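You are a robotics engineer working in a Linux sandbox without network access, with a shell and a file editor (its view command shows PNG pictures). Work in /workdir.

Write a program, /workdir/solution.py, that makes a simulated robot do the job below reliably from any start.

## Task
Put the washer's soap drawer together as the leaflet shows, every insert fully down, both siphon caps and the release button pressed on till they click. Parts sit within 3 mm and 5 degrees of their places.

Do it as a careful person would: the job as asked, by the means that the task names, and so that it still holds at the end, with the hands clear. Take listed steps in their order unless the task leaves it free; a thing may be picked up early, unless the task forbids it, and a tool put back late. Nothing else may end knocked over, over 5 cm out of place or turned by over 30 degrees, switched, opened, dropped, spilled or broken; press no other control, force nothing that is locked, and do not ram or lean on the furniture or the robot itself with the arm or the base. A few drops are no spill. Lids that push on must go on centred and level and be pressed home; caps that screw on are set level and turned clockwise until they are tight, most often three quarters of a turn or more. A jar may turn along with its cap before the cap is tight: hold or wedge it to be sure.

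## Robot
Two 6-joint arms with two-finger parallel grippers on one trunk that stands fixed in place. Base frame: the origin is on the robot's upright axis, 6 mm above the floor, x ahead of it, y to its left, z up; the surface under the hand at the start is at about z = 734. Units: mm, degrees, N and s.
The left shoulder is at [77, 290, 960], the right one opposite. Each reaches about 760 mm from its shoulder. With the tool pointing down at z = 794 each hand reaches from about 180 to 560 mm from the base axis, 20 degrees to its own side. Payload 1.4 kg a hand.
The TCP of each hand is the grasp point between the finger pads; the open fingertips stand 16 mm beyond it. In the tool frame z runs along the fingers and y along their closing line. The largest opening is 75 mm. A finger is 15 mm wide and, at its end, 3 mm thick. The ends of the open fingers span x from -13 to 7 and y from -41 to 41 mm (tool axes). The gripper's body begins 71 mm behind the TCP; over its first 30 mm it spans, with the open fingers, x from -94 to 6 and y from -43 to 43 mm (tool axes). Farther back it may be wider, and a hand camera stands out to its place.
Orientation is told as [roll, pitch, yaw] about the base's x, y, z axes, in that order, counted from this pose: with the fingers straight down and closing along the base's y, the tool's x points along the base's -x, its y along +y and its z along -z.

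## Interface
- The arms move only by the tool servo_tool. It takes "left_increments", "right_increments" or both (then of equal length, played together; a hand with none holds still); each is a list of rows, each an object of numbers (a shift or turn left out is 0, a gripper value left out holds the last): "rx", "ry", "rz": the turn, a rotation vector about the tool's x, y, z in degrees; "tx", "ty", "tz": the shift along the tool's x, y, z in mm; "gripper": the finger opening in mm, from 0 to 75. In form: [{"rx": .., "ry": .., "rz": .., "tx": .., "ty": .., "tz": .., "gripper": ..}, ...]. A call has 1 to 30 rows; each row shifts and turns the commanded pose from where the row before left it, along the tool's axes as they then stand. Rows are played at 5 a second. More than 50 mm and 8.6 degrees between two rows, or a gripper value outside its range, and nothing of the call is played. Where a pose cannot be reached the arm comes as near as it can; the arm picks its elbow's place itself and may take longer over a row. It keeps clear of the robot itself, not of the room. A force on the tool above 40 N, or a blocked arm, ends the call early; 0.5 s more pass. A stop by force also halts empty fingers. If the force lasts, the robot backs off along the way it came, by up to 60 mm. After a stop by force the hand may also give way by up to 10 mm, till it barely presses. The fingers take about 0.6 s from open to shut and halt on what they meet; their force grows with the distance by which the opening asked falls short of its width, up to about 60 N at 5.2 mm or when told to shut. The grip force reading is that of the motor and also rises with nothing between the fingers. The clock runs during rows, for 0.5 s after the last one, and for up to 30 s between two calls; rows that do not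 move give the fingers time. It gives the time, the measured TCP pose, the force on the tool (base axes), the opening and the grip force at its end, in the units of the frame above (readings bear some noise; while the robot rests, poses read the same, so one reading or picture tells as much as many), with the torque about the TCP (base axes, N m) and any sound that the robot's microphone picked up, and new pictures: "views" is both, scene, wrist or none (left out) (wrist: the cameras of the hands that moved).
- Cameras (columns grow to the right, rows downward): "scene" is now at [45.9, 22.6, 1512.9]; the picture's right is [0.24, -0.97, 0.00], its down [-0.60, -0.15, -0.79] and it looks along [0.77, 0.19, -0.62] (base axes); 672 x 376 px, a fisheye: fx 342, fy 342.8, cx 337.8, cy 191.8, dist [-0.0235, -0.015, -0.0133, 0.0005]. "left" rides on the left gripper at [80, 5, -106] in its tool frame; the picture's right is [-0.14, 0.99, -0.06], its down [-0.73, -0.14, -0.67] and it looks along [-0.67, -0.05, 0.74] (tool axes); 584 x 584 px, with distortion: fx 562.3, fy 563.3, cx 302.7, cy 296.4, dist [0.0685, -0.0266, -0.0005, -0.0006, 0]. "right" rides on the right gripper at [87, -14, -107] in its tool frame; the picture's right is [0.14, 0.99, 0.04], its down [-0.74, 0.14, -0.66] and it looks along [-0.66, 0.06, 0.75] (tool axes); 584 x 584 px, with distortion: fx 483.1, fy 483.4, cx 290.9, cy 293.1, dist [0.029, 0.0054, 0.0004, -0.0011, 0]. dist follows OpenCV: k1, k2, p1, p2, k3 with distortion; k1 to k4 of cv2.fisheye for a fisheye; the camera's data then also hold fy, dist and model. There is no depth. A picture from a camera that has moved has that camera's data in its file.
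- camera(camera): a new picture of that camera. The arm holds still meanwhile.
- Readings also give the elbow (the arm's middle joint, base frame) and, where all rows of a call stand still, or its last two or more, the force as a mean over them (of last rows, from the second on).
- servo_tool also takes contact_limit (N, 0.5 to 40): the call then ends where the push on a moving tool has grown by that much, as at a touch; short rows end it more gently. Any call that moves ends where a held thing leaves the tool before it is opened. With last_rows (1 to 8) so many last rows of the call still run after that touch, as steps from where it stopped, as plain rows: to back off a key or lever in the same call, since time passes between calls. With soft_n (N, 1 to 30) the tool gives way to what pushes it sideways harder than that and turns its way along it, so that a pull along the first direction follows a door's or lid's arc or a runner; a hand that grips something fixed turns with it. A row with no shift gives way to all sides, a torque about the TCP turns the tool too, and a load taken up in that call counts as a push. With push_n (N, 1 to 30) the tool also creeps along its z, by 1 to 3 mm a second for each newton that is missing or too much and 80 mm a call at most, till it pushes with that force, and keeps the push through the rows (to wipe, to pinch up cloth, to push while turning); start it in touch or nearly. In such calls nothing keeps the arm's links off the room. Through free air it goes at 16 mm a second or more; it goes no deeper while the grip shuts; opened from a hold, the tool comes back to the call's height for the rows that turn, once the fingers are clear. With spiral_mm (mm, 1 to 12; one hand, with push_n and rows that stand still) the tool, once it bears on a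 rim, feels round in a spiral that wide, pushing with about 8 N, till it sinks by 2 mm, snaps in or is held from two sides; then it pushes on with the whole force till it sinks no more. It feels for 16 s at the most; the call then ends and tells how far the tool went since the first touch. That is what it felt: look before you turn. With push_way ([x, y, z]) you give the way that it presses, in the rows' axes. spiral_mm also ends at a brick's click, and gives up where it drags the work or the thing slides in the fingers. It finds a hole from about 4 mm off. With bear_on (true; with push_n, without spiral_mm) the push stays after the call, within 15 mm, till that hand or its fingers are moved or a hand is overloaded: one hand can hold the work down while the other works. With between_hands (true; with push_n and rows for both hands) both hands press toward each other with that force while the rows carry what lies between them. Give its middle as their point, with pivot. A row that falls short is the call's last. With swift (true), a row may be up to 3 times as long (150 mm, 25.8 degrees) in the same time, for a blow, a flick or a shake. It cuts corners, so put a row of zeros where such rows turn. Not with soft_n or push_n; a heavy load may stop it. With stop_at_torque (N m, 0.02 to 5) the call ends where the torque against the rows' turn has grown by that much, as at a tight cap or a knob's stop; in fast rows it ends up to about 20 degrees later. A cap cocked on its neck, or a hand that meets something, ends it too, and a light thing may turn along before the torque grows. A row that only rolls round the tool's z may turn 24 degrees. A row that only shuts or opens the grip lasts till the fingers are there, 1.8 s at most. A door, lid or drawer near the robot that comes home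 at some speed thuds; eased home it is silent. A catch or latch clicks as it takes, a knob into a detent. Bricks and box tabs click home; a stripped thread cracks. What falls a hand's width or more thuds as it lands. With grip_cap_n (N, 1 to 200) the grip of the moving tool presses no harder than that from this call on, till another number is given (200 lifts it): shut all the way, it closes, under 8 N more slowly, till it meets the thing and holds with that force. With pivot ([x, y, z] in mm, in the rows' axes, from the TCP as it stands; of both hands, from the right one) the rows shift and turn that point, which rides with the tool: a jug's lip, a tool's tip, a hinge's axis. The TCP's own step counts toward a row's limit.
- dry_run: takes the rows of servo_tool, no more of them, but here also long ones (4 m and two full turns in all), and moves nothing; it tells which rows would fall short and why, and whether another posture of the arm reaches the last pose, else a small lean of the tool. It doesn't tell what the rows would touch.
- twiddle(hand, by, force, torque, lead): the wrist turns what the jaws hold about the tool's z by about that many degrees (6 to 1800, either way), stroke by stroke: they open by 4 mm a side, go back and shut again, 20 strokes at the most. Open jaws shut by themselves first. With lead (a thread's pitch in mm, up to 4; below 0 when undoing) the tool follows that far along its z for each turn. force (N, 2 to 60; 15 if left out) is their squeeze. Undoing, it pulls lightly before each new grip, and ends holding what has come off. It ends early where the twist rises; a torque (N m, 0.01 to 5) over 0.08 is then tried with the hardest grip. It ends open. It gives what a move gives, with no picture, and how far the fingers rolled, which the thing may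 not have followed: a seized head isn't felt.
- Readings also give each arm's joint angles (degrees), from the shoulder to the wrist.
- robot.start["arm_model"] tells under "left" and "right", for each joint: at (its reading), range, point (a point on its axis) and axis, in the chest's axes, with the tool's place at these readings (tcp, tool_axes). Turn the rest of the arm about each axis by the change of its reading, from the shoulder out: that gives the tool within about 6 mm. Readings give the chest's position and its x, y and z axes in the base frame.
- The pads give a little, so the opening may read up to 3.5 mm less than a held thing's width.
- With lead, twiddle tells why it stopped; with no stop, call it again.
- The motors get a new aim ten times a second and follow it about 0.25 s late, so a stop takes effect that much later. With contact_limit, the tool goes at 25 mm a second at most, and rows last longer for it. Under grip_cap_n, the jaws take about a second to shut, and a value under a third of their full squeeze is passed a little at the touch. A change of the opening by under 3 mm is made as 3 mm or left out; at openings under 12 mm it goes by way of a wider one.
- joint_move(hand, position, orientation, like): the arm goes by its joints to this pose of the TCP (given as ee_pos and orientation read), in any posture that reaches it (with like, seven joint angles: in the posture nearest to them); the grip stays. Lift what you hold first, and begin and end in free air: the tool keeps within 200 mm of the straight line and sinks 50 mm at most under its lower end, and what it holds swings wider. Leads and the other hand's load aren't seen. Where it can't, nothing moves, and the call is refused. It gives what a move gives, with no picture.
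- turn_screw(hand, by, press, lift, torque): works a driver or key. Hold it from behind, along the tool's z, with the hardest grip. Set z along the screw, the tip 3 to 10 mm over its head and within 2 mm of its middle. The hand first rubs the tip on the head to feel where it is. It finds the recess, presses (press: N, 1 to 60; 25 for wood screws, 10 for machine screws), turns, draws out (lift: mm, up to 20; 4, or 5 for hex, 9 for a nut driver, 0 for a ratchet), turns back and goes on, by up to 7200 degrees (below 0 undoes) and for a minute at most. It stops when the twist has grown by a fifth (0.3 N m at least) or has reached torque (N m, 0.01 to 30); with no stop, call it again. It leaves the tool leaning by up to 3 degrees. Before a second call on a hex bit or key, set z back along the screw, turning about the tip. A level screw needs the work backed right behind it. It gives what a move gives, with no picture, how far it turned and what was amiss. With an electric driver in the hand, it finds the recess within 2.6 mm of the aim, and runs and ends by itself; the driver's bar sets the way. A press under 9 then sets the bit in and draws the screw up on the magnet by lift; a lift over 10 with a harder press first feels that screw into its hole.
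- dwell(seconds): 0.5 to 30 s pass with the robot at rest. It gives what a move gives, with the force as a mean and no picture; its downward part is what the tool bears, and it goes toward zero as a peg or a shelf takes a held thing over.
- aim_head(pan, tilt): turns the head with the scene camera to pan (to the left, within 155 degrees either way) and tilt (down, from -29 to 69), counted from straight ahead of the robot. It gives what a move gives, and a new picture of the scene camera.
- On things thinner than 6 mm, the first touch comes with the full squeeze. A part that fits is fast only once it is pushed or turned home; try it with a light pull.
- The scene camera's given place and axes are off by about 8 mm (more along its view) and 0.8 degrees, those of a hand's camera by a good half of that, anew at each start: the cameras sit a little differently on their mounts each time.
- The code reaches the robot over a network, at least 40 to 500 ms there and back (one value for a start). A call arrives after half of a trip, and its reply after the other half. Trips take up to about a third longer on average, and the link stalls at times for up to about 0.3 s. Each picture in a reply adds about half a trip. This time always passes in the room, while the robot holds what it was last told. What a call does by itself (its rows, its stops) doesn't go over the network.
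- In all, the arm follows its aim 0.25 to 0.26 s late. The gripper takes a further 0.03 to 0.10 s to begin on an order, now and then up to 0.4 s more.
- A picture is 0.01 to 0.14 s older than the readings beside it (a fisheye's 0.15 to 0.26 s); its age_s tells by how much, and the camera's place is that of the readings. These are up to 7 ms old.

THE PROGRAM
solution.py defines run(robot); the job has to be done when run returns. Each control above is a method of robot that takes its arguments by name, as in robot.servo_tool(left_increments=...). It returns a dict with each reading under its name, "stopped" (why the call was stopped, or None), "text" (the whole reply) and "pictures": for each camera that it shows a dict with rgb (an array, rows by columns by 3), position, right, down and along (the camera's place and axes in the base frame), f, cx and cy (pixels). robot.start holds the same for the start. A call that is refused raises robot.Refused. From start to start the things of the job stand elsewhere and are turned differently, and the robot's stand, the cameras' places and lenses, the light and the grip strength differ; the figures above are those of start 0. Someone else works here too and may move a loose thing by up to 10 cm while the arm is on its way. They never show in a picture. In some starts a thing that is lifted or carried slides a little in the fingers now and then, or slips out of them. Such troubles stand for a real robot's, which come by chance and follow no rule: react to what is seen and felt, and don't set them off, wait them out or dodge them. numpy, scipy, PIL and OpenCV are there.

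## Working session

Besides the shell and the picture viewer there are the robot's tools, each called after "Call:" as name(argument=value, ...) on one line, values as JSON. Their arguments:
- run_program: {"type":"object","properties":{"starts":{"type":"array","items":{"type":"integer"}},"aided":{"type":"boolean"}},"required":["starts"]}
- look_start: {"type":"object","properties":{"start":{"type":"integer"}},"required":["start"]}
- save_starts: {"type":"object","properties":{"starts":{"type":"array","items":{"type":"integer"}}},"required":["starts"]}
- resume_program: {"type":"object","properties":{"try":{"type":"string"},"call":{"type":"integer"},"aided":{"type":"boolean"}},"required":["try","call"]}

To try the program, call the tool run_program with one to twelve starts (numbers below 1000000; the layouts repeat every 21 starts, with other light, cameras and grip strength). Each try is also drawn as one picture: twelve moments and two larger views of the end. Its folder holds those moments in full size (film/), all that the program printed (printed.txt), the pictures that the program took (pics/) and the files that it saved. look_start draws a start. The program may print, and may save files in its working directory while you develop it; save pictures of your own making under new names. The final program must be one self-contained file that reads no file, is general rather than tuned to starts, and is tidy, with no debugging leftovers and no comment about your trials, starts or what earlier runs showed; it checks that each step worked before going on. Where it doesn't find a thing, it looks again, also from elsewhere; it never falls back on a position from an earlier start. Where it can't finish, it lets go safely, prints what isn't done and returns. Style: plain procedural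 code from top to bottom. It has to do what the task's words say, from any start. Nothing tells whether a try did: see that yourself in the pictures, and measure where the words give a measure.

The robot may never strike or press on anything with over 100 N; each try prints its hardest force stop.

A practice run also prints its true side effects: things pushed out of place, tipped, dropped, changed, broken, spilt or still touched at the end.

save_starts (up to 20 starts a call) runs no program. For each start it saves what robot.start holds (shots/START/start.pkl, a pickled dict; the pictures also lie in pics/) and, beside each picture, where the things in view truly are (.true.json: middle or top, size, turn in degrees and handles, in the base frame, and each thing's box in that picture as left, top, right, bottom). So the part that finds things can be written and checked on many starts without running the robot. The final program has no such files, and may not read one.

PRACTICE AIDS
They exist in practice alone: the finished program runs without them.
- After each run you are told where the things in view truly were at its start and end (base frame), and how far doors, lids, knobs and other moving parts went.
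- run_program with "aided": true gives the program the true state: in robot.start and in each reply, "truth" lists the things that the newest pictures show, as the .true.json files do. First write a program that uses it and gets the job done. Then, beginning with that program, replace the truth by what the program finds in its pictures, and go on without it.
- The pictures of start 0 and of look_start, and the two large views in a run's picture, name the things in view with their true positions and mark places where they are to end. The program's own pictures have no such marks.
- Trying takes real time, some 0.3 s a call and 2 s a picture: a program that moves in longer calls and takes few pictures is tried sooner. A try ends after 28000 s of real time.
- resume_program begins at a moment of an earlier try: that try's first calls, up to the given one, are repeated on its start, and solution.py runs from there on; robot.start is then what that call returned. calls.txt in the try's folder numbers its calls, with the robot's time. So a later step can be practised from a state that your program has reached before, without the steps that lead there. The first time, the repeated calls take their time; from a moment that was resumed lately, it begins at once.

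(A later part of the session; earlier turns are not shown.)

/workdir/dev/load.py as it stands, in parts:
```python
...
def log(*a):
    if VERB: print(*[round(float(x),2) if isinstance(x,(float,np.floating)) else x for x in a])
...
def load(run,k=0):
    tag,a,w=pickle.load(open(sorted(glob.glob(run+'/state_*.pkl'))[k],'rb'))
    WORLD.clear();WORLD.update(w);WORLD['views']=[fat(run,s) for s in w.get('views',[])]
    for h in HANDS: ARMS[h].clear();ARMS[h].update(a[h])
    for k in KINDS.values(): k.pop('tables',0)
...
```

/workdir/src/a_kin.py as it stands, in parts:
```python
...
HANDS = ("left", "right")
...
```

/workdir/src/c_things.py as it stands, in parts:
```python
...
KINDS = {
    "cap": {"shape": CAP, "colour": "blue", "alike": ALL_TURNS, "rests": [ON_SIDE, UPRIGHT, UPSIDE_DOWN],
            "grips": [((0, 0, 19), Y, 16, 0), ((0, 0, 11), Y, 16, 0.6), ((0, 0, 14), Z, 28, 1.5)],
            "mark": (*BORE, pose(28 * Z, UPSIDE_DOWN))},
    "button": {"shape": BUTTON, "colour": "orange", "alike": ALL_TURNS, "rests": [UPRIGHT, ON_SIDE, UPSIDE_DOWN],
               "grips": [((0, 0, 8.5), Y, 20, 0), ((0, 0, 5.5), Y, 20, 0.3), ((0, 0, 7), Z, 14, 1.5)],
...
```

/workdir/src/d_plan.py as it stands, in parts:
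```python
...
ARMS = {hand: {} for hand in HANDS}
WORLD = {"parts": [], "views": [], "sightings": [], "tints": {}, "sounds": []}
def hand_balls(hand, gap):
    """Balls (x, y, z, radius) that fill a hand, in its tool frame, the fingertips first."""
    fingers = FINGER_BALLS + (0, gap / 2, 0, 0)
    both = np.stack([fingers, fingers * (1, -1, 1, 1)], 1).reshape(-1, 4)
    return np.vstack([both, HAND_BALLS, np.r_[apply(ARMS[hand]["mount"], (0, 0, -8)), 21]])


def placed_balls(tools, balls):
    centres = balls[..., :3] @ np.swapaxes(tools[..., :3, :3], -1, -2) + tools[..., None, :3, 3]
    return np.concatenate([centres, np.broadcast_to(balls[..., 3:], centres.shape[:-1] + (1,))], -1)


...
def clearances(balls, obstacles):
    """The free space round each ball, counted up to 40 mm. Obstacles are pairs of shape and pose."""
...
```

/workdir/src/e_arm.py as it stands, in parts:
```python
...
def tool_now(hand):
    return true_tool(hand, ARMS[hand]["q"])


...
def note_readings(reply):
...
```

```bash
cd /workdir && awk -F/ '$1>=210 && $1<=256' runs/040_start4034/log.txt | grep -v -E "registered|  end" | cut -c1-170 | head -50; cat dev/show.py | head -30; python dev/show.py runs/040_start4034 p43 p44 p45 p46 p47 p48 p49 p50
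```

```text
211/42   drawer right 0.54 620 [ 0.5 -0.8  1.6  0.1  0.1 -0.1]
211/42   drawer left 0.68 1684 [ 0.   0.  -0.1  0.   0.   0. ]
211/42 RESULT second siphon cap 0.71 [ 0.1  0.1 -0.1  0.  -0.1 -0. ] ['snap']
211/42 checkpoint divider
214/43    spot divider [550.  170.  754.1] [0] 0.17 0.2
214/43    spot divider [570.  210.  754.1] [0] 0.66 0.75
214/43 inspect divider 0.66 [ -2.3 -39.1 -17.2 -89.6   4.8   8.3]
214/43 TROUBLE the divider cannot be gripped where it lies
214/43 checkpoint divider
216/44 inspect divider 0.76 [ 0.1 -1.2  0.1 -0.1  0.   0.2]
216/44   plan cost 59.28
218/45 inspect panel 0.65 [ 0.3 -0.3 -0.4 -0.1 -0.1 -0.1]
218/45   plan cost 6.02
218/45 PLAN divider panel left False False 40.0 [-5, -5] [508.8 269.2 754.1] [286.5 133.9 742.1]
220/46 take panel 0.74 210 [-1.2 -0.9 -0.1  0.2  0.1 -0. ]
222/46   descend [ 0.4  3.4 -2. ] 0
226/46 gripped 13.5 [-0.9  1.   1.1 -1.4  0.5  0.3]
228/46 lift [-0.2  0.2 -3.6]
230/46 !! stopped in row 6 (left hand): the held thing left the tool; the commanded pose is now the measured one ['heard: thud']
230/46 TROUBLE the left arm was stopped: stopped in row 6 (left hand): the held thing left the tool; the commanded pose is now the measured one
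230/46 TROUBLE the panel is not where it should be
230/46 checkpoint divider
231/46 !! None ['heard: thud']
235/47 overview [-1.1  1.1 -1.3 -0.1]
237/48    spot panel [515.  230.  754.1] [1 0] 0.67 0.67
239/49 inspect panel 0.52 [ 0.9  0.1 -1.  -0.2 -0.1 -0.2]
241/50    spot divider [620.  280.  754.1] [0] 0.2 0.47
241/50 inspect divider 0.2 [ 55.4   9.1 116.1  87.8  20.   16.3]
243/51    spot divider [620.  300.  754.1] [1 0] 0.03 0.62
243/51    spot divider [450.  180.  754.1] [1 0] 0.1 0.12
243/51    spot divider [640.  170.  742.1] [0 1] 0.08 0.34
243/51 inspect divider 0.02 [-1.7 -0.8 -0.3 -0.   0.  -1.3]
245/52    spot divider [620.  300.  754.1] [1 0] 0.03 0.62
245/52    spot divider [625.  210.  754.1] [0 1 2] 0.07 0.1
245/52    spot divider [640.  170.  742.1] [2 0 1] 0.07 0.19
245/52 inspect divider 0.03 [-0.6 -0.5 -0.8 -0.  -0.   0.6]
245/52 TROUBLE the divider is not where it should be
245/52 checkpoint divider
248/53 overview [-0.9  1.1 -1.4 -0. ]
250/54    spot divider [ 585.  -325.   754.1] [1 0] 0.06 0.2
250/54    spot divider [ 630.  -310.   754.1] [1 0] 0.26 0.44
250/54    spot divider [ 605.  -365.   754.1] [1 0] 0.43 0.73
252/55 inspect divider 0.53 [-0.7 -0.9 -0.  -0.   0.  -1.4]
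254/56 inspect divider 0.52 [ 0.  -0.3  0.  -0.   0.  -0.1]
254/56   plan cost 23.2
254/56 PLAN divider divider right True True 75.0 [-20, -70] [ 585.8 -363.3  755.4] [515.3 -40.9 757.8]
"""show.py run call [call...]  : draws kept fits"""
exec(open('/workdir/dev/load.py').read())
run=sys.argv[1] if '/' in sys.argv[1] else sorted(glob.glob('runs/*_start'+sys.argv[1]))[-1];ims=[];CR=int(os.environ.get('C',400));SC=int(os.environ.get('S',1))
for k in pickle.load(open(run+'/kept.pkl','rb')):
    if k[0]=='track' and str(k[1]) in sys.argv[2:]:
        S=KINDS[k[2]]['shape']
        for s in k[3]: ims.append(label(draw(fat(run,s),[(S,k[4]['pose'])]+[(S,k[5])]*int(os.environ.get('G',1)),SC,CR),'%d %.2f'%(k[1],k[4]['merit'])))
    if k[0]=='drawer' and 'd%d'%k[1] in sys.argv[2:]: ims.append(label(cv2.resize(draw(fat(run,k[2]),[(DRAWER,k[3]['pose'])]),(CR,CR),interpolation=cv2.INTER_AREA),k[1]))
for a in sys.argv[2:]:
    if a[0]=='p': ims.append(label(cv2.resize(bright(cv2.imread(picfiles(run)[int(a[1:])-1])[::-1,::-1,::-1]),(CR,CR),interpolation=cv2.INTER_AREA),a))
montage(ims,min(len(ims),int(os.environ.get('N',4))))
```

View /tmp/m.png

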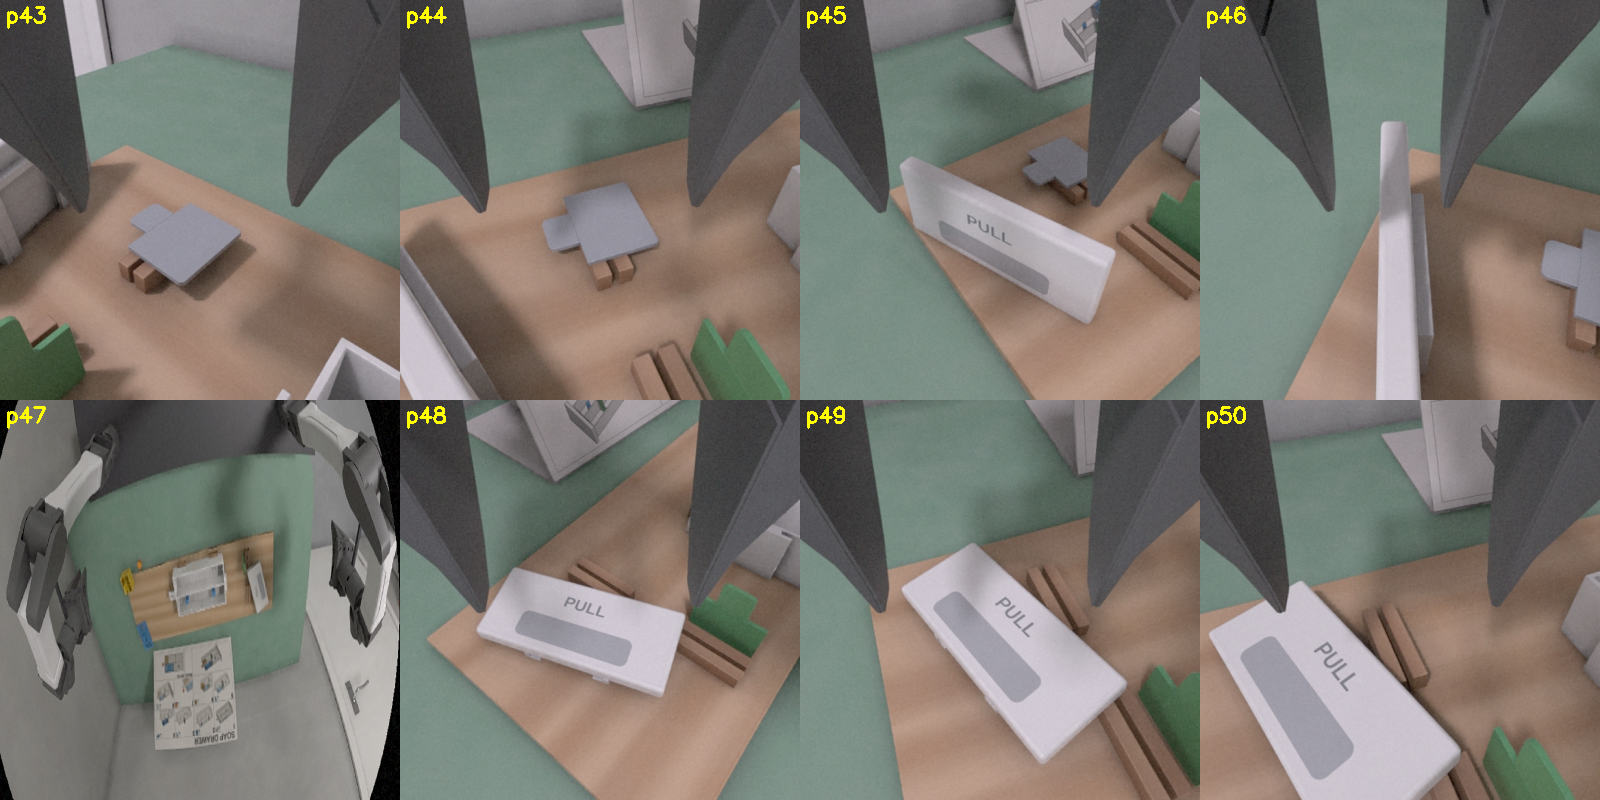

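```bash
cd /workdir && awk -F/ '$1>=29 && $1<=60 || $1>=128 && $1<=142' runs/040_start4034/log.txt | grep -v -E "registered|  end" | cut -c1-170 | head -50; python dev/show.py runs/040_start4034 p4 p5 p14 p15 p16 p28 p29 p30
```

```text
29/13    spot grille [ 635.  -345.   754.1] [10 11  2] 0.78 0.78
29/13    spot strainer [ 435.  -375.   754.1] [12 11  0] 0.67 0.67
29/13    spot gate [450.  155.  754.1] [5 1 4] 0.72 0.72
29/13    spot panel [510.  275.  754.1] [3 4 5] 0.64 0.64
29/13    spot divider [555.  160.  754.1] [5 3 4] 0.65 0.65
29/13    spot cap [515.  110.  754.1] [2 5 1] 0.77 0.77
29/13    spot cap [565.  235.  754.1] [5 4 3] 0.72 0.72
29/13    spot button [ 400.  -310.   742.1] [12 11  0] 0.76 0.76
29/13 checkpoint first siphon cap
31/14 inspect cap 0.71 [ 0.  -0.1 -0.1  0.  -0.   0.9]
31/14   plan cost 11.73
31/14 PLAN first siphon cap cap left False False 42.0 [-5, -5] [525.8 115.2 762.3] [347.  152.1 750.1]
33/15 take cap 0.63 98 [-1.  -2.2 -0.2 -0.   0.  -1.9]
34/15   descend [-3.6  1.2  1.6] 0.58
43/15   sloping 1 [-1.8  2.   2.2] -2.27 [-3.4  1.9  5.7]
44/15   sloping 2 [-1.8  1.5  2.2] -1.86 [-6.5  3.5  4.4]
45/15   sloping 2.6 [-1.6  1.3  2.3] -1.57 [-5.4  3.3  4.2]
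46/15   sloping 3.3 [-1.4  1.1  2.4] -1.25 [-4.6  3.9  5.8]
47/15   sloping 4.2 [-1.2  0.2  2.6] -0.42 [-5.9  4.9  5.4]
48/15 gripped 14.0 [  9.1 -14.6   3.6  -2.6  -2.8  -0.4]
50/15 lift [-0.3  0.5 -2.2]
53/16 in hand 1 0.64 55 [ 1.1  0.   2.6 -0.   1.8  0. ]
55/16 down [-4.2  3.3 -0.6  0.   1.2  0.4] [-1.5  1.1  5.4]
59/16 checkpoint first siphon cap
128/28 inspect cap 0.75 [ 2.1  1.  -0.1 -0.  -0.  -1.6]
130/29 inspect cap 0.67 [ 0.1  0.2  0.1  0.   0.  -0. ]
130/29   plan cost 10.84
130/29 PLAN second siphon cap cap left False False 42.0 [-10, -10] [576.2 228.1 763. ] [347.  152.1 750.1]
132/30 take cap 0.74 68 [-0.2  0.9 -0.1 -0.  -0.   0.4]
133/30   descend [-0.   2.1  1.4] 0
136/30 gripped 14.6 [-0.1  0.1  3.  -0.5 -0.1  0.3]
138/30 lift [-0.4 -0.3 -1.7]
141/31 in hand 1 0.71 49 [-1.1  0.   2.8 -0.   2.8  0. ]
```

View /tmp/m.png

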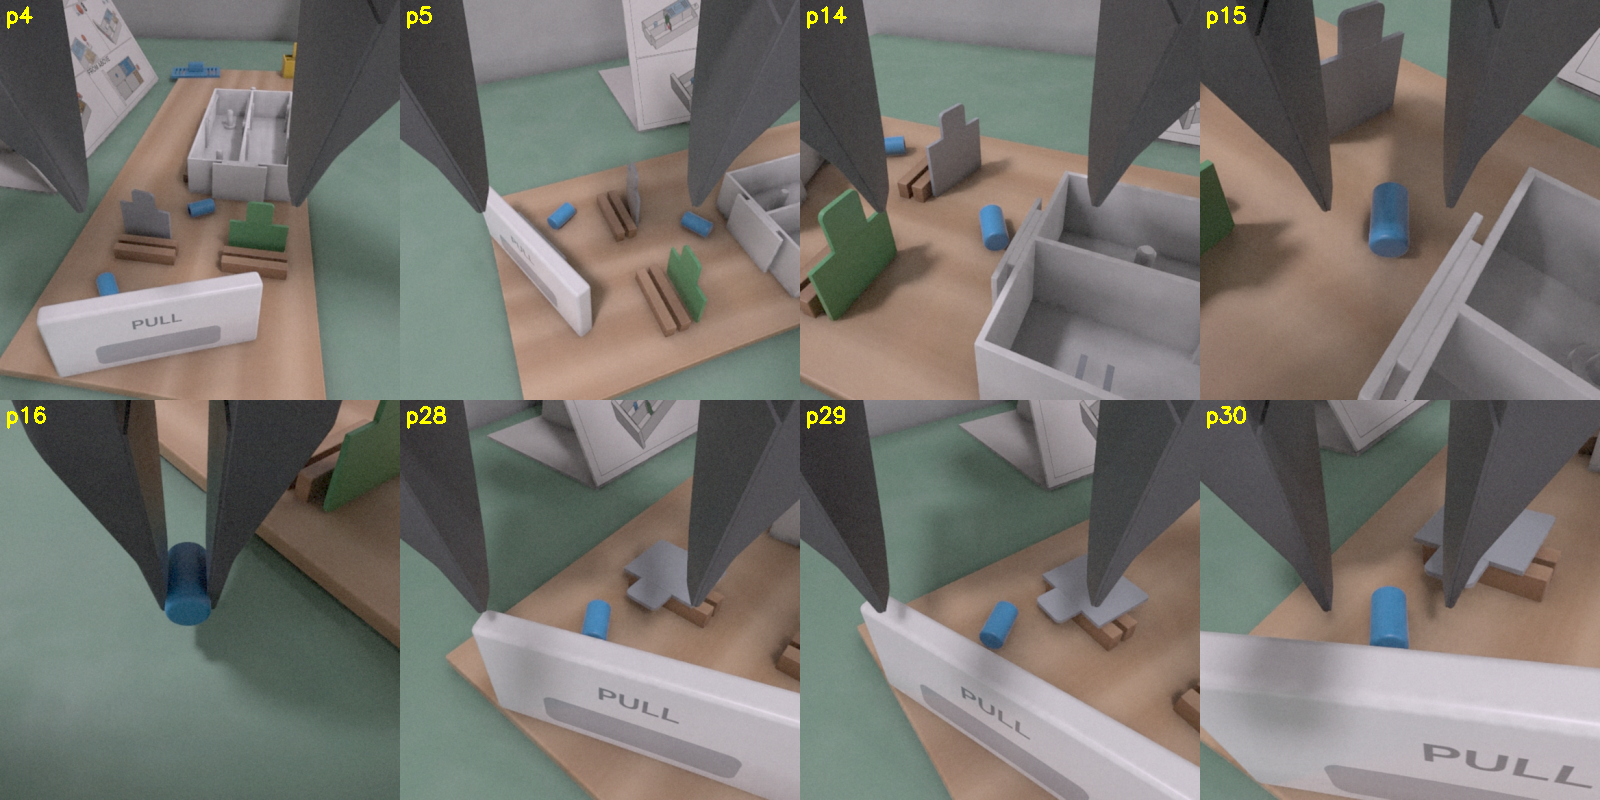

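```bash
cd /workdir && cat src/d_plan.py
```

```text
# ---------------------------------------------------------------------------
# Planning: the room that an arm needs, and which grips lead to a part's place
# ---------------------------------------------------------------------------
PINCH = np.array([0.5, 0.0, 9.5])
FINGERTIP = 16.0
WIDE_OPEN = 75.0
OVER_DRAWER = 64.0
STAND_OFF = pose(-60 * Z)
SPARES = (26, 18, 12, 8)
FINGER_BALLS = np.array([(x, r, z, r) for z, r, row in (
    (14, 2, (4.5, -0.5, -5.5)), (8, 2.7, (4, -3.5, -11)), (1, 3.3, (3, -4, -11, -18)), (-7, 4.2, (2, -7, -15, -23)),
    (-17, 6, (0, -10, -20, -30)), (-29, 8.5, (-2, -14, -26, -38)), (-45, 12, (-6, -26, -48)),
    (-58, 13, (-7, -32, -60, -82))) for x in row])
HAND_BALLS = np.array([(x, y, -82, 17) for x in (-10, -44, -78) for y in (-31, 0, 31)]
                      + [(-44, 0, -118, 33), (-44, 0, -166, 48), (20, 0, -115, 12), (50, 0, -115, 12)])
TRUNK = make_shape([(-150, 160, -520, 520, 0, 860), (-150, 110, -380, 380, 0, 1010)], spacing=300)
HANDY_SPOTS = ((330, 0), (340, -140), (340, 140), (380, -300), (380, 300))
GRIP_ANGLES = np.arange(0, 360, 5)
REGRIP_COST = {"cap": 3, "button": 3, "grille": 3, "strainer": 3, "panel": 6, "divider": 10, "gate": 10}

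ARMS = {hand: {} for hand in HANDS}
WORLD = {"parts": [], "views": [], "sightings": [], "tints": {}, "sounds": []}


def hand_balls(hand, gap):
    """Balls (x, y, z, radius) that fill a hand, in its tool frame, the fingertips first."""
    fingers = FINGER_BALLS + (0, gap / 2, 0, 0)
    both = np.stack([fingers, fingers * (1, -1, 1, 1)], 1).reshape(-1, 4)
    return np.vstack([both, HAND_BALLS, np.r_[apply(ARMS[hand]["mount"], (0, 0, -8)), 21]])


def placed_balls(tools, balls):
    centres = balls[..., :3] @ np.swapaxes(tools[..., :3, :3], -1, -2) + tools[..., None, :3, 3]
    return np.concatenate([centres, np.broadcast_to(balls[..., 3:], centres.shape[:-1] + (1,))], -1)


def arm_balls(hand, q, gap=WIDE_OPEN):
    """Balls that fill a whole arm with what it holds, in the base frame."""
    heading = turn(Z * q[0])
    shoulder = np.array([60, 300 * SIDE[hand], 960]) + heading @ (20, 0, 0)
    elbow = shoulder + heading @ turn(Y * q[1]) @ (0, 0, 264)
    wrist = elbow + heading @ turn(Y * (q[1] + q[2] - 90)) @ (245, 0, 60)
    balls = hand_balls(hand, gap)
    held = ARMS[hand].get("held")
    if held:
        points = KINDS[held["kind"]]["shape"]["points"]
        points = apply(held["in_hand"], points[::len(points) // 40 + 1])
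        balls = np.vstack([balls, np.c_[points, np.ones(len(points))]])
    return np.vstack([placed_balls(forward(hand, q), balls), np.c_[np.linspace(wrist, elbow, 6), np.full(6, 48)]])


def box_distance(boxes, points):
    distance = FAR
    for box in boxes:
        beyond = np.maximum(box[::2] - points, points - box[1::2])
        distance = np.minimum(distance, norm(np.maximum(beyond, 0), axis=-1) + np.minimum(beyond.max(-1), 0))
    return distance


def clearances(balls, obstacles):
    """The free space round each ball, counted up to 40 mm. Obstacles are pairs of shape and pose."""
    free = np.full(balls.shape[:-1], 40.0)
    for shape, place in obstacles:
        boxes = np.vstack([shape["boxes"]] + [(x - r, x + r, y - r, y + r, a, b) for x, y, r, a, b in shape["rounds"]])
        corners = apply(place, shape["points"])
        reach = balls[..., 3:] + 40
        near = ((balls[..., :3] + reach > corners.min(0)) & (balls[..., :3] - reach < corners.max(0))).all(-1)
        distance = box_distance(boxes, apply(inv(place), balls[near][:, :3])) - balls[near][:, 3]
        free[near] = np.minimum(free[near], distance)
    return free


def ball_gap(some, others):
    return (norm(some[:, None, :3] - others[:, :3], axis=-1) - some[:, None, 3] - others[:, 3]).min()


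def others_than(part):
    return [other for other in WORLD["parts"] if other is not part and other["pose"] is not None]


def shapes_besides(part=None):
    return [(KINDS[other["kind"]]["shape"], other["pose"]) for other in others_than(part)]


def things_besides(part):
    return [(DRAWER, WORLD["drawer"]), (FIXTURES, WORLD["board"])] + shapes_besides(part)


def screens_for(part):
    """What may hide a part."""
    return things_besides(part) + [(BOARD, WORLD["board"])]


def obstacles_besides(part=None):
    """All that stands about, except the given part, what the hands hold and the foot of the leaflet's stand."""
    return things_besides(part) + [(LEAFLET, WORLD["leaflet"] @ pose(30 * Z)), (TRUNK, np.eye(4))]


def ground_height(points):
    local = apply(inv(WORLD["board"]), points)[..., :2]
    on_board = ((local > BOARD_BOX[0:4:2]) & (local < BOARD_BOX[1:4:2])).all(-1)
    in_drawer = (np.abs(apply(inv(WORLD["drawer"]), points)[..., :2]) < DRAWER_BOXES[0][1:4:2]).all(-1)
    return WORLD["board"][2, 3] - BOARD_THICKNESS * ~on_board + DRAWER_BOXES[0][5] * in_drawer


def resting(shape, point, rotation):
    """The pose of a shape that rests on the ground with its middle over the point."""
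    points = shape["points"] @ rotation.T
    position = point - (points.min(0) + points.max(0)) / 2
    position[2] = ground_height(point) - points[:, 2].min()
    return pose(position, rotation)


def posture_cost(hand, tools):
    """How awkward tool poses are for an arm; infinite where it cannot take them."""
    q = np.nan_to_num(inverse(hand, tools), nan=999.0)
    room = np.minimum(q - ARMS[hand]["offsets"] - JOINT_LOW, JOINT_HIGH - q + ARMS[hand]["offsets"]).min(-1)
    bend = np.minimum(q[..., 2], q[..., 2] - ARMS[hand]["offsets"][2])
    cost = ((np.maximum(12 - room, 0) / 6) ** 2 + (np.maximum(60 - bend, 0) / 14) ** 2
            + (q[..., 4] / 60) ** 2 + (np.maximum(q[..., 2] - 125, 0) / 15) ** 2)
    wary = placed_balls(tools, np.c_[[WRIST_IN_TOOL, (-44, 0, -82), PINCH, ARMS[hand]["mount"][:3, 3]], (85, 90, 70, 48)])
    off_trunk = (box_distance(TRUNK["boxes"], wary[..., :3]) > wary[..., 3]).all(-1) & (wary[..., 0, 0] > 240)
    return np.where((room > 3) & (bend > 32) & (q[..., 2] < 138) & off_trunk, cost, np.inf)


def grip_table(hand, kind):
    """All grips of a kind of part: tool poses in the part's frame, their widths and their costs."""
    tables = KINDS[kind].setdefault("tables", {})
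    if hand not in tables:
        tools, widths, costs = [], [], []
        for point, closing, width, reluctance in KINDS[kind]["grips"]:
            for y in (closing, -closing):
                for angle in GRIP_ANGLES:
                    z = turn(y * angle) @ (X if closing[2] else -Z)
                    tools.append(pose(point, np.array([np.cross(y, z), y, z]).T) @ pose(-PINCH))
                    widths.append(width)
                    costs.append(reluctance)
        balls = placed_balls(np.array(tools), np.array([hand_balls(hand, width + 3) for width in widths]))
        free = clearances(balls, [(shape, np.eye(4)) for shape in [KINDS[kind]["shape"], *KINDS[kind].get("keep off", ())]]).min(-1)
        tables[hand] = np.array(tools), np.array(widths, float), np.where(free > 1, costs, np.inf)
    return tables[hand]


def straddling(tools, spare):
    """Where tools stand while their fingers are so much wider than the part. If the closing line slopes, the lower
    finger goes no deeper than it will be when shut, and stands back so that it rolls nothing away under the upper."""
    across, result = unit(tools[..., :3, 1] * (1, 1, 0)), tools.copy()
    result[..., :3, 3] += spare / 2 * np.abs(tools[..., 2:3, 1]) * Z - 13 * tools[..., 2:3, 1] * across
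    return result


def room_cost(hand, tools, gaps, obstacles):
    """How cramped tool poses are; infinite where the hand would touch something. Fingertips may touch the ground."""
    shapes = {gap: hand_balls(hand, gap) for gap in set(gaps)}
    balls = placed_balls(tools, np.array([shapes[gap] for gap in gaps]))
    above = clearances(balls, [(GROUND, WORLD["board"])]) + 8 * (np.arange(balls.shape[1]) < 20)
    free = np.minimum(clearances(balls, obstacles), above).min(-1)
    return np.where(free > 1.5, (np.maximum(8 - free, 0) / 3) ** 2 + np.maximum(25 - free, 0) / 50, np.inf)


def grip_costs(hand, kind, places, obstacles, height, spare, tilt_weight):
    """Costs (places by grips) of holding a part at these places, coming from so high above
    with the fingers so much wider than the part."""
    (grips, widths, own_costs), costs = grip_table(hand, kind), []
    for batch in batches(places, 16):
        tools = batch[:, None] @ grips
        tilt = np.degrees(np.arccos(np.clip(-tools[..., 2, 2], -1, 1)))
        cost = own_costs + tilt_weight * (tilt / 30) ** 2 + 200 / spare * tools[..., 2, 1] ** 2 + 60 * tools[..., 2, 1] ** 4
        cost[(tilt > 62) | (np.abs(tools[..., 2, 1]) > 0.68)] = np.inf
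        for above in (0, height):
            live = np.isfinite(cost)
            cost[live] += 0.5 * posture_cost(hand, pose(Z * above) @ tools[live])
        live = np.isfinite(cost)
        if live.any():
            gaps = np.minimum(np.broadcast_to(widths, cost.shape)[live] + spare, WIDE_OPEN)
            cost[live] += room_cost(hand, straddling(tools[live], spare), gaps, obstacles)
        costs.append(cost)
    return np.vstack(costs)


def stops_for(part, rests):
    """Level places with room round them for setting a part down: for each, all poses that look the same."""
    kind = KINDS[part["kind"]]
    corner = np.array([180.0, -520.0, 0.0])
    grid = corner + 10 * np.moveaxis(np.indices((50, 105, 1)), 0, -1)[:, :, 0]
    grid[..., 2] = heights = ground_height(grid)
    balls = np.stack([np.concatenate([grid + height * Z, np.full((50, 105, 1), 20)], -1) for height in (8, 35, 60)])
    step = ndimage.maximum_filter(heights, 3) > ndimage.minimum_filter(heights, 3)
    room = np.minimum(clearances(balls, obstacles_besides(part)).min(0) + 20, 25 * ndimage.distance_transform_edt(~step))
    middles, stops = grid[10:40, 10:95].reshape(-1, 3), []
    for rest in rests:
        standing = abs(rest[2, 2]) > 0.9
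        for yaw in ALL_TURNS[:24 // len(kind["alike"])] if standing else ALL_TURNS:
            rotation = yaw[:3, :3] @ rest
            footprint = np.unique(np.round((kind["shape"]["points"] - kind["shape"]["middle"]) @ rotation[:2].T / 10), axis=0)
            cells = np.round((middles - corner)[:, None, :2] / 10 + footprint).astype(int)
            free = room[cells[..., 0], cells[..., 1]].min(1)
            merit = 3 * free - 1000 * (free < 20)
            for index in {np.argmax(merit - norm(middles[:, :2] - spot, axis=1)) for spot in HANDY_SPOTS}:
                stops.append(resting(kind["shape"], middles[index], rotation)
                             @ np.array(kind["alike"] if standing or len(kind["alike"]) < 3 else HALF_TURNS))
    return stops


def levelled(kind, place):
    """A round part's pose, spun about its axis till its y is level."""
    if KINDS[kind]["alike"] is not ALL_TURNS:
        return place
    return place @ pose(rotation=turn(Z * np.degrees(np.arctan2(place[2, 1], place[2, 0]))))


def plan_taking(part):
    """Poses in which a part may be thought to lie, and the costs (hands by spares by poses by grips) of taking it so.
    Shutting fingers bring a part into line, so one that rolls may be taken askew and one that is far off leaning."""
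    kind, place, widths = part["kind"], levelled(part["kind"], part["pose"]), grip_table("left", part["kind"])[1]
    pivot, spins, starts, costs = apply(place, KINDS[kind]["shape"]["middle"]), KINDS[kind]["alike"], [], []
    if spins is ALL_TURNS and abs(place[2, 2]) < 0.3:
        spins, skews = FINE_TURNS, [(angle * Z, abs(angle) / 3.5) for angle in (0, -14, 14, -28, 28)]
    else:
        pivot, skews = apply(place, KINDS[kind]["grips"][0][0]), [(-angle * Y, angle) for angle in (0, 7, 14)]
    for skew, reluctance in skews:
        if all(reluctance + 2 < some.min() for some in costs):
            starts.append(nudged(place, np.r_[0, 0, 0, skew], pivot) @ spins)
            costs.append(np.array([[grip_costs(hand, kind, starts[-1], obstacles_besides(part), 30, spare, 0.3) + reluctance
                                    + (14 / max(spare - reluctance, 1)) ** 2 - 0.29 for spare in SPARES] for hand in HANDS]))
    costs = np.concatenate(costs, 2)
    for hand, grip in part.get("bad grips", ()):
        costs[HANDS.index(hand), :, :, widths == widths[grip]] += 0.7
    return np.vstack(starts), costs


def plan_regrips(part, onward, targets, aside):
    """Lower the costs (hands by grips) of going on with a part where setting it down and taking it anew is cheaper,
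    and note those places in the targets. A part that is only put aside is done with when it is far from here."""
    kind, grips = part["kind"], grip_table("left", part["kind"])[0]
    is_round = KINDS[kind]["alike"] is ALL_TURNS
    stops = stops_for(part, KINDS[kind]["rests"] if is_round else [UPRIGHT])
    places, stop_of = np.vstack(stops), np.repeat(np.arange(len(stops)), [len(stop) for stop in stops])
    picking = np.array([grip_costs(hand, kind, places, obstacles_besides(part), 30, 20, 0.3) for hand in HANDS])
    # A stout part rights itself when it is let go leaning a little.
    leans = np.arange(-2, 3) if is_round or kind == "strainer" else np.zeros(1, int)
    neighbours = np.array([np.roll(np.arange(len(grips)).reshape(-1, len(GRIP_ANGLES)), -lean, -1).ravel() for lean in leans])
    putting = np.array([picking[..., some] + 0.25 * lean ** 2 for lean, some in zip(leans, neighbours)])
    for _ in range(1 if aside else 4):
        from_stop = np.array([0.0 if aside and norm((stop[0] - part["pose"])[:2, 3]) > 150 else np.inf for stop in stops])
        np.minimum.at(from_stop, stop_of, (picking + onward[:, None]).min((0, 2)))
        by_stop = putting.min(0) + from_stop[stop_of][:, None] + REGRIP_COST[kind]
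        for h, g in np.argwhere(by_stop.min(1) < onward - 1e-6):
            best = by_stop[h, :, g].argmin()
            leaning = grips[neighbours[putting[:, h, best, g].argmin(), g]]
            onward[h, g], targets[h, g] = by_stop[h, best, g], places[best] @ leaning @ inv(grips[g])


def plan_hand_over(kind, taking, onward):
    """The cheapest way to pass a part from hand to hand in the air, for the costs (hands by grips) of taking it
    and of going on with it: that cost, the first hand's index, both grips and the part's pose."""
    grips, widths, _ = grip_table("left", kind)
    meetings = np.array([pose((400, 0, WORLD["board"][2, 3] + 190), rotation) @ pose(-KINDS[kind]["shape"]["middle"])
                         for rotation in Rotation.random(1500, 0).as_matrix()])
    best = np.inf, 0, 0, 0, None
    for h, hands in enumerate((HANDS, HANDS[::-1])):
        choices = [], []
        for hand, costs, ways in zip(hands, (taking[h], onward[1 - h]), choices):
            some = np.arange(0, len(costs), 3) + costs.reshape(-1, 3).argmin(1)
            for g in some[np.argsort(costs[some])[:30]]:
                tools = meetings @ grips[g]
                cost = costs[g] + (posture_cost(hand, tools) + posture_cost(hand, tools @ STAND_OFF)) / 2
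                ways.append((g, np.where(tools[:, 2, 2] < 0, cost, np.inf),
                             placed_balls(grips[g], hand_balls(hand, min(widths[g] + 20, WIDE_OPEN)))))
        for first, first_cost, first_balls in choices[0]:
            for second, second_cost, second_balls in choices[1]:
                fingers = ball_gap(first_balls, second_balls)
                bodies = ball_gap(first_balls[first_balls[:, 3] > 10], second_balls[second_balls[:, 3] > 10])
                cost = first_cost + second_cost + (max(20 - fingers, 0) / 6) ** 2 + (max(70 - bodies, 0) / 15) ** 2
                if cost.min() < best[0] and fingers > 5:
                    best = cost.min(), h, first, second, meetings[cost.argmin()]
    return best


def plan_move(part, step):
    """The first move on the cheapest way of a part to its seat (without a step: out of the way): the hand, the grip,
    the fingers' opening, the part's pose for that grip and where it goes, or the move of the hand that it is passed to.
    None if there is no way."""
    kind, obstacles = part["kind"], obstacles_besides(part)
    alike, grips, widths = np.array(KINDS[kind]["alike"]), *grip_table("left", kind)[:2]
    starts, taking = plan_taking(part)
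    if not np.isfinite(taking).any():
        return None
    direct, targets = np.full((2, len(grips)), np.inf), np.zeros((2, len(grips), 4, 4))
    if step:
        seats, rise = WORLD["drawer"] @ pose(step["seat"]) @ alike, OVER_DRAWER - step["seat"][2]
        seating = np.array([grip_costs(hand, kind, pose(4 * Z) @ seats, obstacles, rise, 7, 1.5) for hand in HANDS])
        tips_below = (placed_balls(grips, FINGER_BALLS) @ (0, 0, 1, -1)).min(-1) < 0
        direct, targets = np.where(tips_below, np.inf, seating.min(1)), seats[seating.argmin(1)]
    least, onward = taking.min((1, 2)), direct.copy()
    if (least + direct).min() > REGRIP_COST[kind] + 1:
        plan_regrips(part, onward, targets, not step)

    def move(h, g, start, spare):
        return {"hand": HANDS[h], "grip": g, "opening": min(widths[g] + spare, WIDE_OPEN), "start": start,
                "target": targets[h, g], "final": onward[h, g] == direct[h, g]}

    cost, (h, g), passed_on = (least + onward).min(), np.unravel_index((least + onward).argmin(), least.shape), None
    if cost > 2 * MAKESHIFT:
        passing = plan_hand_over(kind, least, onward)
        if passing[0] < cost + MAKESHIFT:
            cost, h, g = passing[:3]
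            passed_on = move(1 - h, *passing[3:], SPARES[0])
    spare, start = np.unravel_index(taking[h, :, :, g].argmin(), taking.shape[1:3])
    log("  plan cost", cost)
    return dict(move(h, g, starts[start], SPARES[spare]), passed_on=passed_on) if np.isfinite(cost) else None
```

```bash
cd /workdir && cat > dev/near.py <<'E'
"""near.py run... : least model clearance of the hands to standing plates"""
exec(open('/workdir/dev/load.py').read())
for run in sys.argv[1:]:
    fs=sorted(glob.glob(run+'/state_*.pkl'))
    if not fs: continue
    R=pickle.load(open(run+'/replies.pkl','rb'));ns=[int(f[-8:-4]) for f in fs]+[len(R)];out=[]
    L=open(run+'/log.txt').read().split('\n')
    for k in range(len(fs)):
        load(run,k)
        plan=[l for l in L if ' PLAN ' in l and ns[k]<=int(l.split('/')[0])<=ns[k+1]]
        if not plan: continue
        moved=re.search(r'(\w+) (left|right) (True|False)',plan[0]).group(1)
        for p in WORLD['parts']:
            if p['kind'] in('divider','gate') and p['kind']!=moved and not p.get('done') and p['pose'] is not None and p['pose'][2,2]>.9:
                c=[]
                for i in range(ns[k],ns[k+1]):
                    note_readings(R[i][3])
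                    c.append(min(clearances(placed_balls(tool_now(h),hand_balls(h,ARMS[h]['gap'])),[(KINDS[p['kind']]['shape'],p['pose'])]).min() for h in HANDS))
                if min(c)<14: out.append('%s near %s %.1f at %d'%(moved,p['kind'],min(c),ns[k]+1+np.argmin(c)))
                if os.environ.get('V') and min(c)<14: print(ns[k]+1,np.array(c))
    if out: print(run[5:],out)
E
V=1 python dev/near.py runs/040_start4034; python dev/near.py runs/03[01248]* runs/040* 2>&1 | tail -40; grep -E "inspect (divider|gate)" runs/03[01248]*/log.txt runs/040*/log.txt | awk '{s=$0; gsub(/.*\[|\]/,"",s); n=split(s,a," "); if (a[4]^2+a[5]^2>900) print substr($0,1,110)}' | head; grep -h -A1 "sloping" runs/03[4-8]*/log.txt runs/040*/log.txt | grep -B1 gripped | grep -v '^--' | paste - - | sed -E 's/ +/ /g' | cut -c1-150 | tail -40
```

```text
30 [40.  40.  23.8 23.8 13.7 14.  14.5 14.4 14.5 21.7 21.2 20.7 24.  24.2 24.4 24.7 24.9 25.5 32.8 33.4 40.  40.  40.  40.  40.  40.  40.  38.4 31.  40. ]
30 [40.  40.  23.2 23.2 11.5 11.2 11.5 11.4 11.3 10.2 10.1 10.   8.1  8.1  8.1  8.   7.9  7.7  5.4  6.5 22.7 40.  40.  40.  40.  40.  40.  40.  40.  40. ]
040_start4034 ['cap near gate 13.7 at 34', 'cap near divider 5.4 at 48']
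030_start1010 ['cap near divider 7.4 at 41', 'cap near divider 11.5 at 114']
030_start1018 ['cap near divider 5.2 at 34']
030_start1019 ['cap near gate 2.2 at 41']
030_start1021 ['cap near gate 11.5 at 52', 'cap near divider 6.0 at 52']
030_start1029 ['cap near gate 10.6 at 34']
031_start2016 ['cap near gate 9.5 at 35', 'cap near divider 11.2 at 32']
031_start2018 ['cap near divider 8.3 at 38', 'cap near divider 13.2 at 109']
031_start2020 ['cap near divider 10.2 at 60']
031_start2033 ['cap near divider 5.5 at 35', 'cap near gate 10.6 at 126']
031_start2036 ['cap near gate 4.2 at 42']
032_start3013 ['cap near divider 6.9 at 40']
032_start3014 ['cap near gate 2.0 at 43']
032_start3017 ['cap near gate 12.9 at 49', 'cap near divider 12.0 at 36']
034_start4011 ['cap near gate 10.6 at 34']
034_start4013 ['cap near divider 4.7 at 42', 'cap near divider 11.4 at 119']
034_start4015 ['cap near gate 12.2 at 75']
034_start4021 ['cap near divider 5.0 at 32']
038_start4022 ['cap near gate 1.5 at 44']
038_start4024 ['cap near gate 5.3 at 45', 'cap near divider 10.7 at 32']
038_start4025 ['cap near divider 14.0 at 35']
038_start4028 ['cap near divider 7.4 at 37']
040_start4032 ['cap near gate 11.4 at 35']
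040_start4033 ['cap near gate 4.7 at 102']
040_start4034 ['cap near gate 13.7 at 34', 'cap near divider 5.4 at 48']
040_start4037 ['cap near gate 13.6 at 45']
runs/040_start4034/log.txt:214/43 inspect divider 0.66 [ -2.3 -39.1 -17.2 -89.6   4.8   8.3]
runs/040_start4034/log.txt:241/50 inspect divider 0.2 [ 55.4   9.1 116.1  87.8  20.   16.3]
runs/040_start4034/log.txt:333/77 inspect divider 0.59 [ 12.3 -59.1  -7.2  -9.7  68.5 -97.8]
runs/040_start4034/log.txt:392/106 inspect divider 0.27 [ -46.7    6.2 -100.4  -72.9   93.6 -102.8]
138/24 sloping 2.6 [ 0.4 -0.3 7.1] 3.8 [-7.4 2.4 1.4]	139/24 gripped 13.8 [ 3.4 -0.3 7.3 3.2 -3.6 1.1]
166/27 sloping 2 [-3.9 2.2 6.6] 0.17 [-8.5 2.8 4.2]	167/27 gripped 13.8 [-1.7 1.9 6.8 3.7 -2.1 1.1]
194/30 sloping 2 [-1.4 1. 7. ] 2.39 [-2.2 0.7 3.3]	195/30 gripped 14.4 [ 0.6 0.8 6.9 1.9 -2.3 0.5]
46/15 sloping 2.6 [-1. 1. 2.5] 0.03 [-8.8 0.7 3.1]	47/15 gripped 15.0 [ 3.2 0.4 3. 0.1 -2.1 0. ]
75/18 sloping 2 [ 6.1 -1.5 4.1] 7.36 [-1.4 -0.3 1.8]	76/18 gripped 14.5 [ 7.3 -1.7 4.5 0.1 -3.4 0.1]
102/21 sloping 2 [5.4 1.3 4.8] 6.74 [-0.8 -0.4 1.6]	103/21 gripped 14.8 [ 8. 1.1 5.3 0.5 -3.9 0.3]
129/24 sloping 2 [-0.1 1.2 3.4] 1.19 [-10. 1.4 3.5]	130/24 gripped 15.0 [ 5.6 0.8 4. 0.8 -2.6 0.2]
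153/27 sloping 2 [-1.4 -1.6 3.5] 0.47 [-5.5 1.1 3.9]	154/27 gripped 15.0 [ 3.9 -2.6 3.6 0. -2.1 -0.3]
181/30 sloping 2 [-1.9 -0.6 3.9] 0.07 [-5.6 1.4 4.6]	182/30 gripped 15.0 [ 2.1 -1.2 3.8 0.3 -1.8 0. ]
45/15 sloping 2.6 [-1.8 3.7 5.3] 0.9 [-4.5 0.5 3.3]	46/15 gripped 14.5 [ 1.4 5.4 6.1 -0.6 -0.2 0.6]
77/18 sloping 2 [-1.5 0.5 6.5] 1.97 [-6. 0.8 2.4]	78/18 gripped 13.7 [ 0.4 0.5 6.6 -0.5 -0.5 0.1]
102/21 sloping 2 [0.9 2.9 5.7] 3.6 [-10.9 1.9 4.3]	103/21 gripped 13.9 [ 2.2 3. 6. -1.1 -0.4 0.5]
131/24 sloping 2 [-3.9 1.7 5.9] -0.79 [-10.3 1.5 5.3]	132/24 gripped 13.7 [ 0.9 2.2 7. -3.2 0.3 0.3]
160/27 sloping 2 [-1.4 1.1 6.5] 2.18 [-9.9 2.2 4.9]	161/27 gripped 13.7 [ 1.1 0.9 6.2 -1.4 0.5 0.4]
188/30 sloping 2 [-3. 1. 5.6] 0.27 [-10.4 1.4 4.8]	189/30 gripped 13.7 [-0.5 2. 6.2 -2. -0.4 0.2]
47/15 sloping 2 [-1.5 3.4 7.3] 1.33 [-5.4 -0.8 3.4]	48/15 gripped 14.6 [ 1.8 3.4 7.2 -0.2 -1.3 0.4]
93/20 sloping 2 [-1.4 0.7 8.4] 2.21 [-10.6 0.7 5.5]	94/20 gripped 14.9 [-0.6 0.8 8.1 0.6 -1.6 -0.1]
123/23 sloping 2.6 [ 3.3 -1.2 9.5] 7.21 [-10.2 0.3 2.7]	124/23 gripped 0.0 [ 9.6 -2.2 12.5 0.4 -3. 0.2]
47/15 sloping 2.6 [ 2.6 -1.3 4.1] 4.21 [-9.8 0.6 4.1]	48/15 gripped 14.8 [ 2.9 -1.7 3.9 -0.2 -1.8 -0.2]
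49/17 sloping 2.6 [-1.4 1.5 2.8] -0.76 [-10.7 2.5 4.5]	50/17 gripped 14.6 [ 4.2 0.3 2.7 1.3 -0.5 0.3]
643/150 sloping 2 [ 1. -0.3 -4.7] -0.63 [-3.5 0.8 1.5]	644/150 gripped 2.9 [ 1.4 0.4 -4.3 0.3 -0.4 0.9]
48/15 sloping 2.6 [-2.5 1.2 6.2] 1.7 [-4.4 0.3 1.3]	49/15 gripped 14.3 [ 0.4 1.7 7.5 0.7 -1.2 0.3]
43/15 sloping 2 [ 0.5 -0.3 3.8] 0.23 [-2.3 0.2 4.1]	44/15 gripped 14.7 [-0. -0.6 3.6 0.8 1. -0.3]
130/29 sloping 2.6 [ 3.8 -2.3 4.8] 5.41 [-5.5 0.3 2.8]	131/29 gripped 14.7 [ 8.8 -3.3 5.9 0.3 -3. -0.5]
447/80 sloping 2.6 [-5.9 8.7 -4.4] 4.62 [ 0.3 -1.3 1.3]	448/80 gripped 3.1 [-5.9 8.9 -4.2 2.2 0.8 0.3]
45/15 sloping 1 [-1.1 -2. 2.8] 2.7 [-5.1 2.4 4.7]	46/15 gripped 15.0 [-1.2 -1.4 2.3 -0.1 0.2 -0.3]
134/29 sloping 1 [ 3.2 -1.8 3.3] 1.57 [-3.4 0.8 4.8]	135/29 gripped 13.9 [ 3.5 -1.8 2.8 -0.7 -1. -0.4]
47/15 sloping 2 [ 0.7 -0.6 3.4] 0.08 [-7.6 1.6 3.1]	48/15 gripped 15.0 [ 0.9 -0.3 3.3 -0.7 1.3 0.4]
399/84 sloping 2.6 [ 8. -4.6 2.8] 1.6 [-2.5 3.6 5.5]	400/84 gripped 17.8 [ 8.7 -6.7 3. -4.9 2. -2.7]
118/28 sloping 2 [-3.4 -2.1 16.2] 0.32 [-9.1 1.2 4.7]	119/28 gripped 0.0 [ 6.4 -2.4 18.7 1.4 -1. 0. ]
139/30 sloping 2 [-1.9 -1.2 2.3] -0.99 [-8.2 -0.2 3.6]	140/30 gripped 14.5 [ 1.3 -1. 1.5 -0.2 0.1 -0.1]
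127/29 sloping 2.6 [ 2.7 -2. 2.1] 3.38 [-7.5 2.2 2.7]	128/29 gripped 14.6 [ 4.7 -2.8 1.8 0.2 -1.2 -0.6]
135/29 sloping 2 [-0.2 -0.4 3.7] 0.27 [-7.2 -3.9 4.4]	136/29 gripped 14.0 [-0. 0.1 3.7 -1.1 -0.9 -0.2]
45/15 sloping 2 [-0.4 1.5 4.9] 2.1 [-8.3 -2.9 4.3]	46/15 gripped 14.9 [ 7.2 4.6 6. 2.2 -1.4 -0.2]
47/15 sloping 2 [-4. 1.1 6.8] -0.02 [-9.7 1.1 2.8]	48/15 gripped 13.6 [ 2.1 4.4 8.9 -0.2 -1.5 0.5]
126/29 sloping 2 [-1.7 -0.8 2.4] -0.29 [-3.6 -3.6 7. ]	127/29 gripped 14.7 [-1.5 -0.9 2.1 -0.2 0.1 0. ]
47/15 sloping 4.2 [-1.2 0.2 2.6] -0.42 [-5.9 4.9 5.4]	48/15 gripped 14.0 [ 9.1 -14.6 3.6 -2.6 -2.8 -0.4]
47/15 sloping 3.3 [ 3.2 -0.8 5.3] 5.24 [-6.3 0.5 3.3]	48/15 gripped 15.0 [ 4.9 -1.5 5.1 -1.9 -2.5 -0.1]
619/140 sloping 2 [ 1.4 0.8 -3.2] 0.53 [-2.8 1.2 -0.4]	620/140 gripped 3.1 [ 3.4 -1. -1. 0.2 -1.1 0.2]
48/15 sloping 2 [-3.8 0.2 6.5] 0.46 [-0.2 0.2 1.3]	49/15 gripped 14.4 [-3.7 0.7 6.4 -0.9 -1.4 0. ]
```

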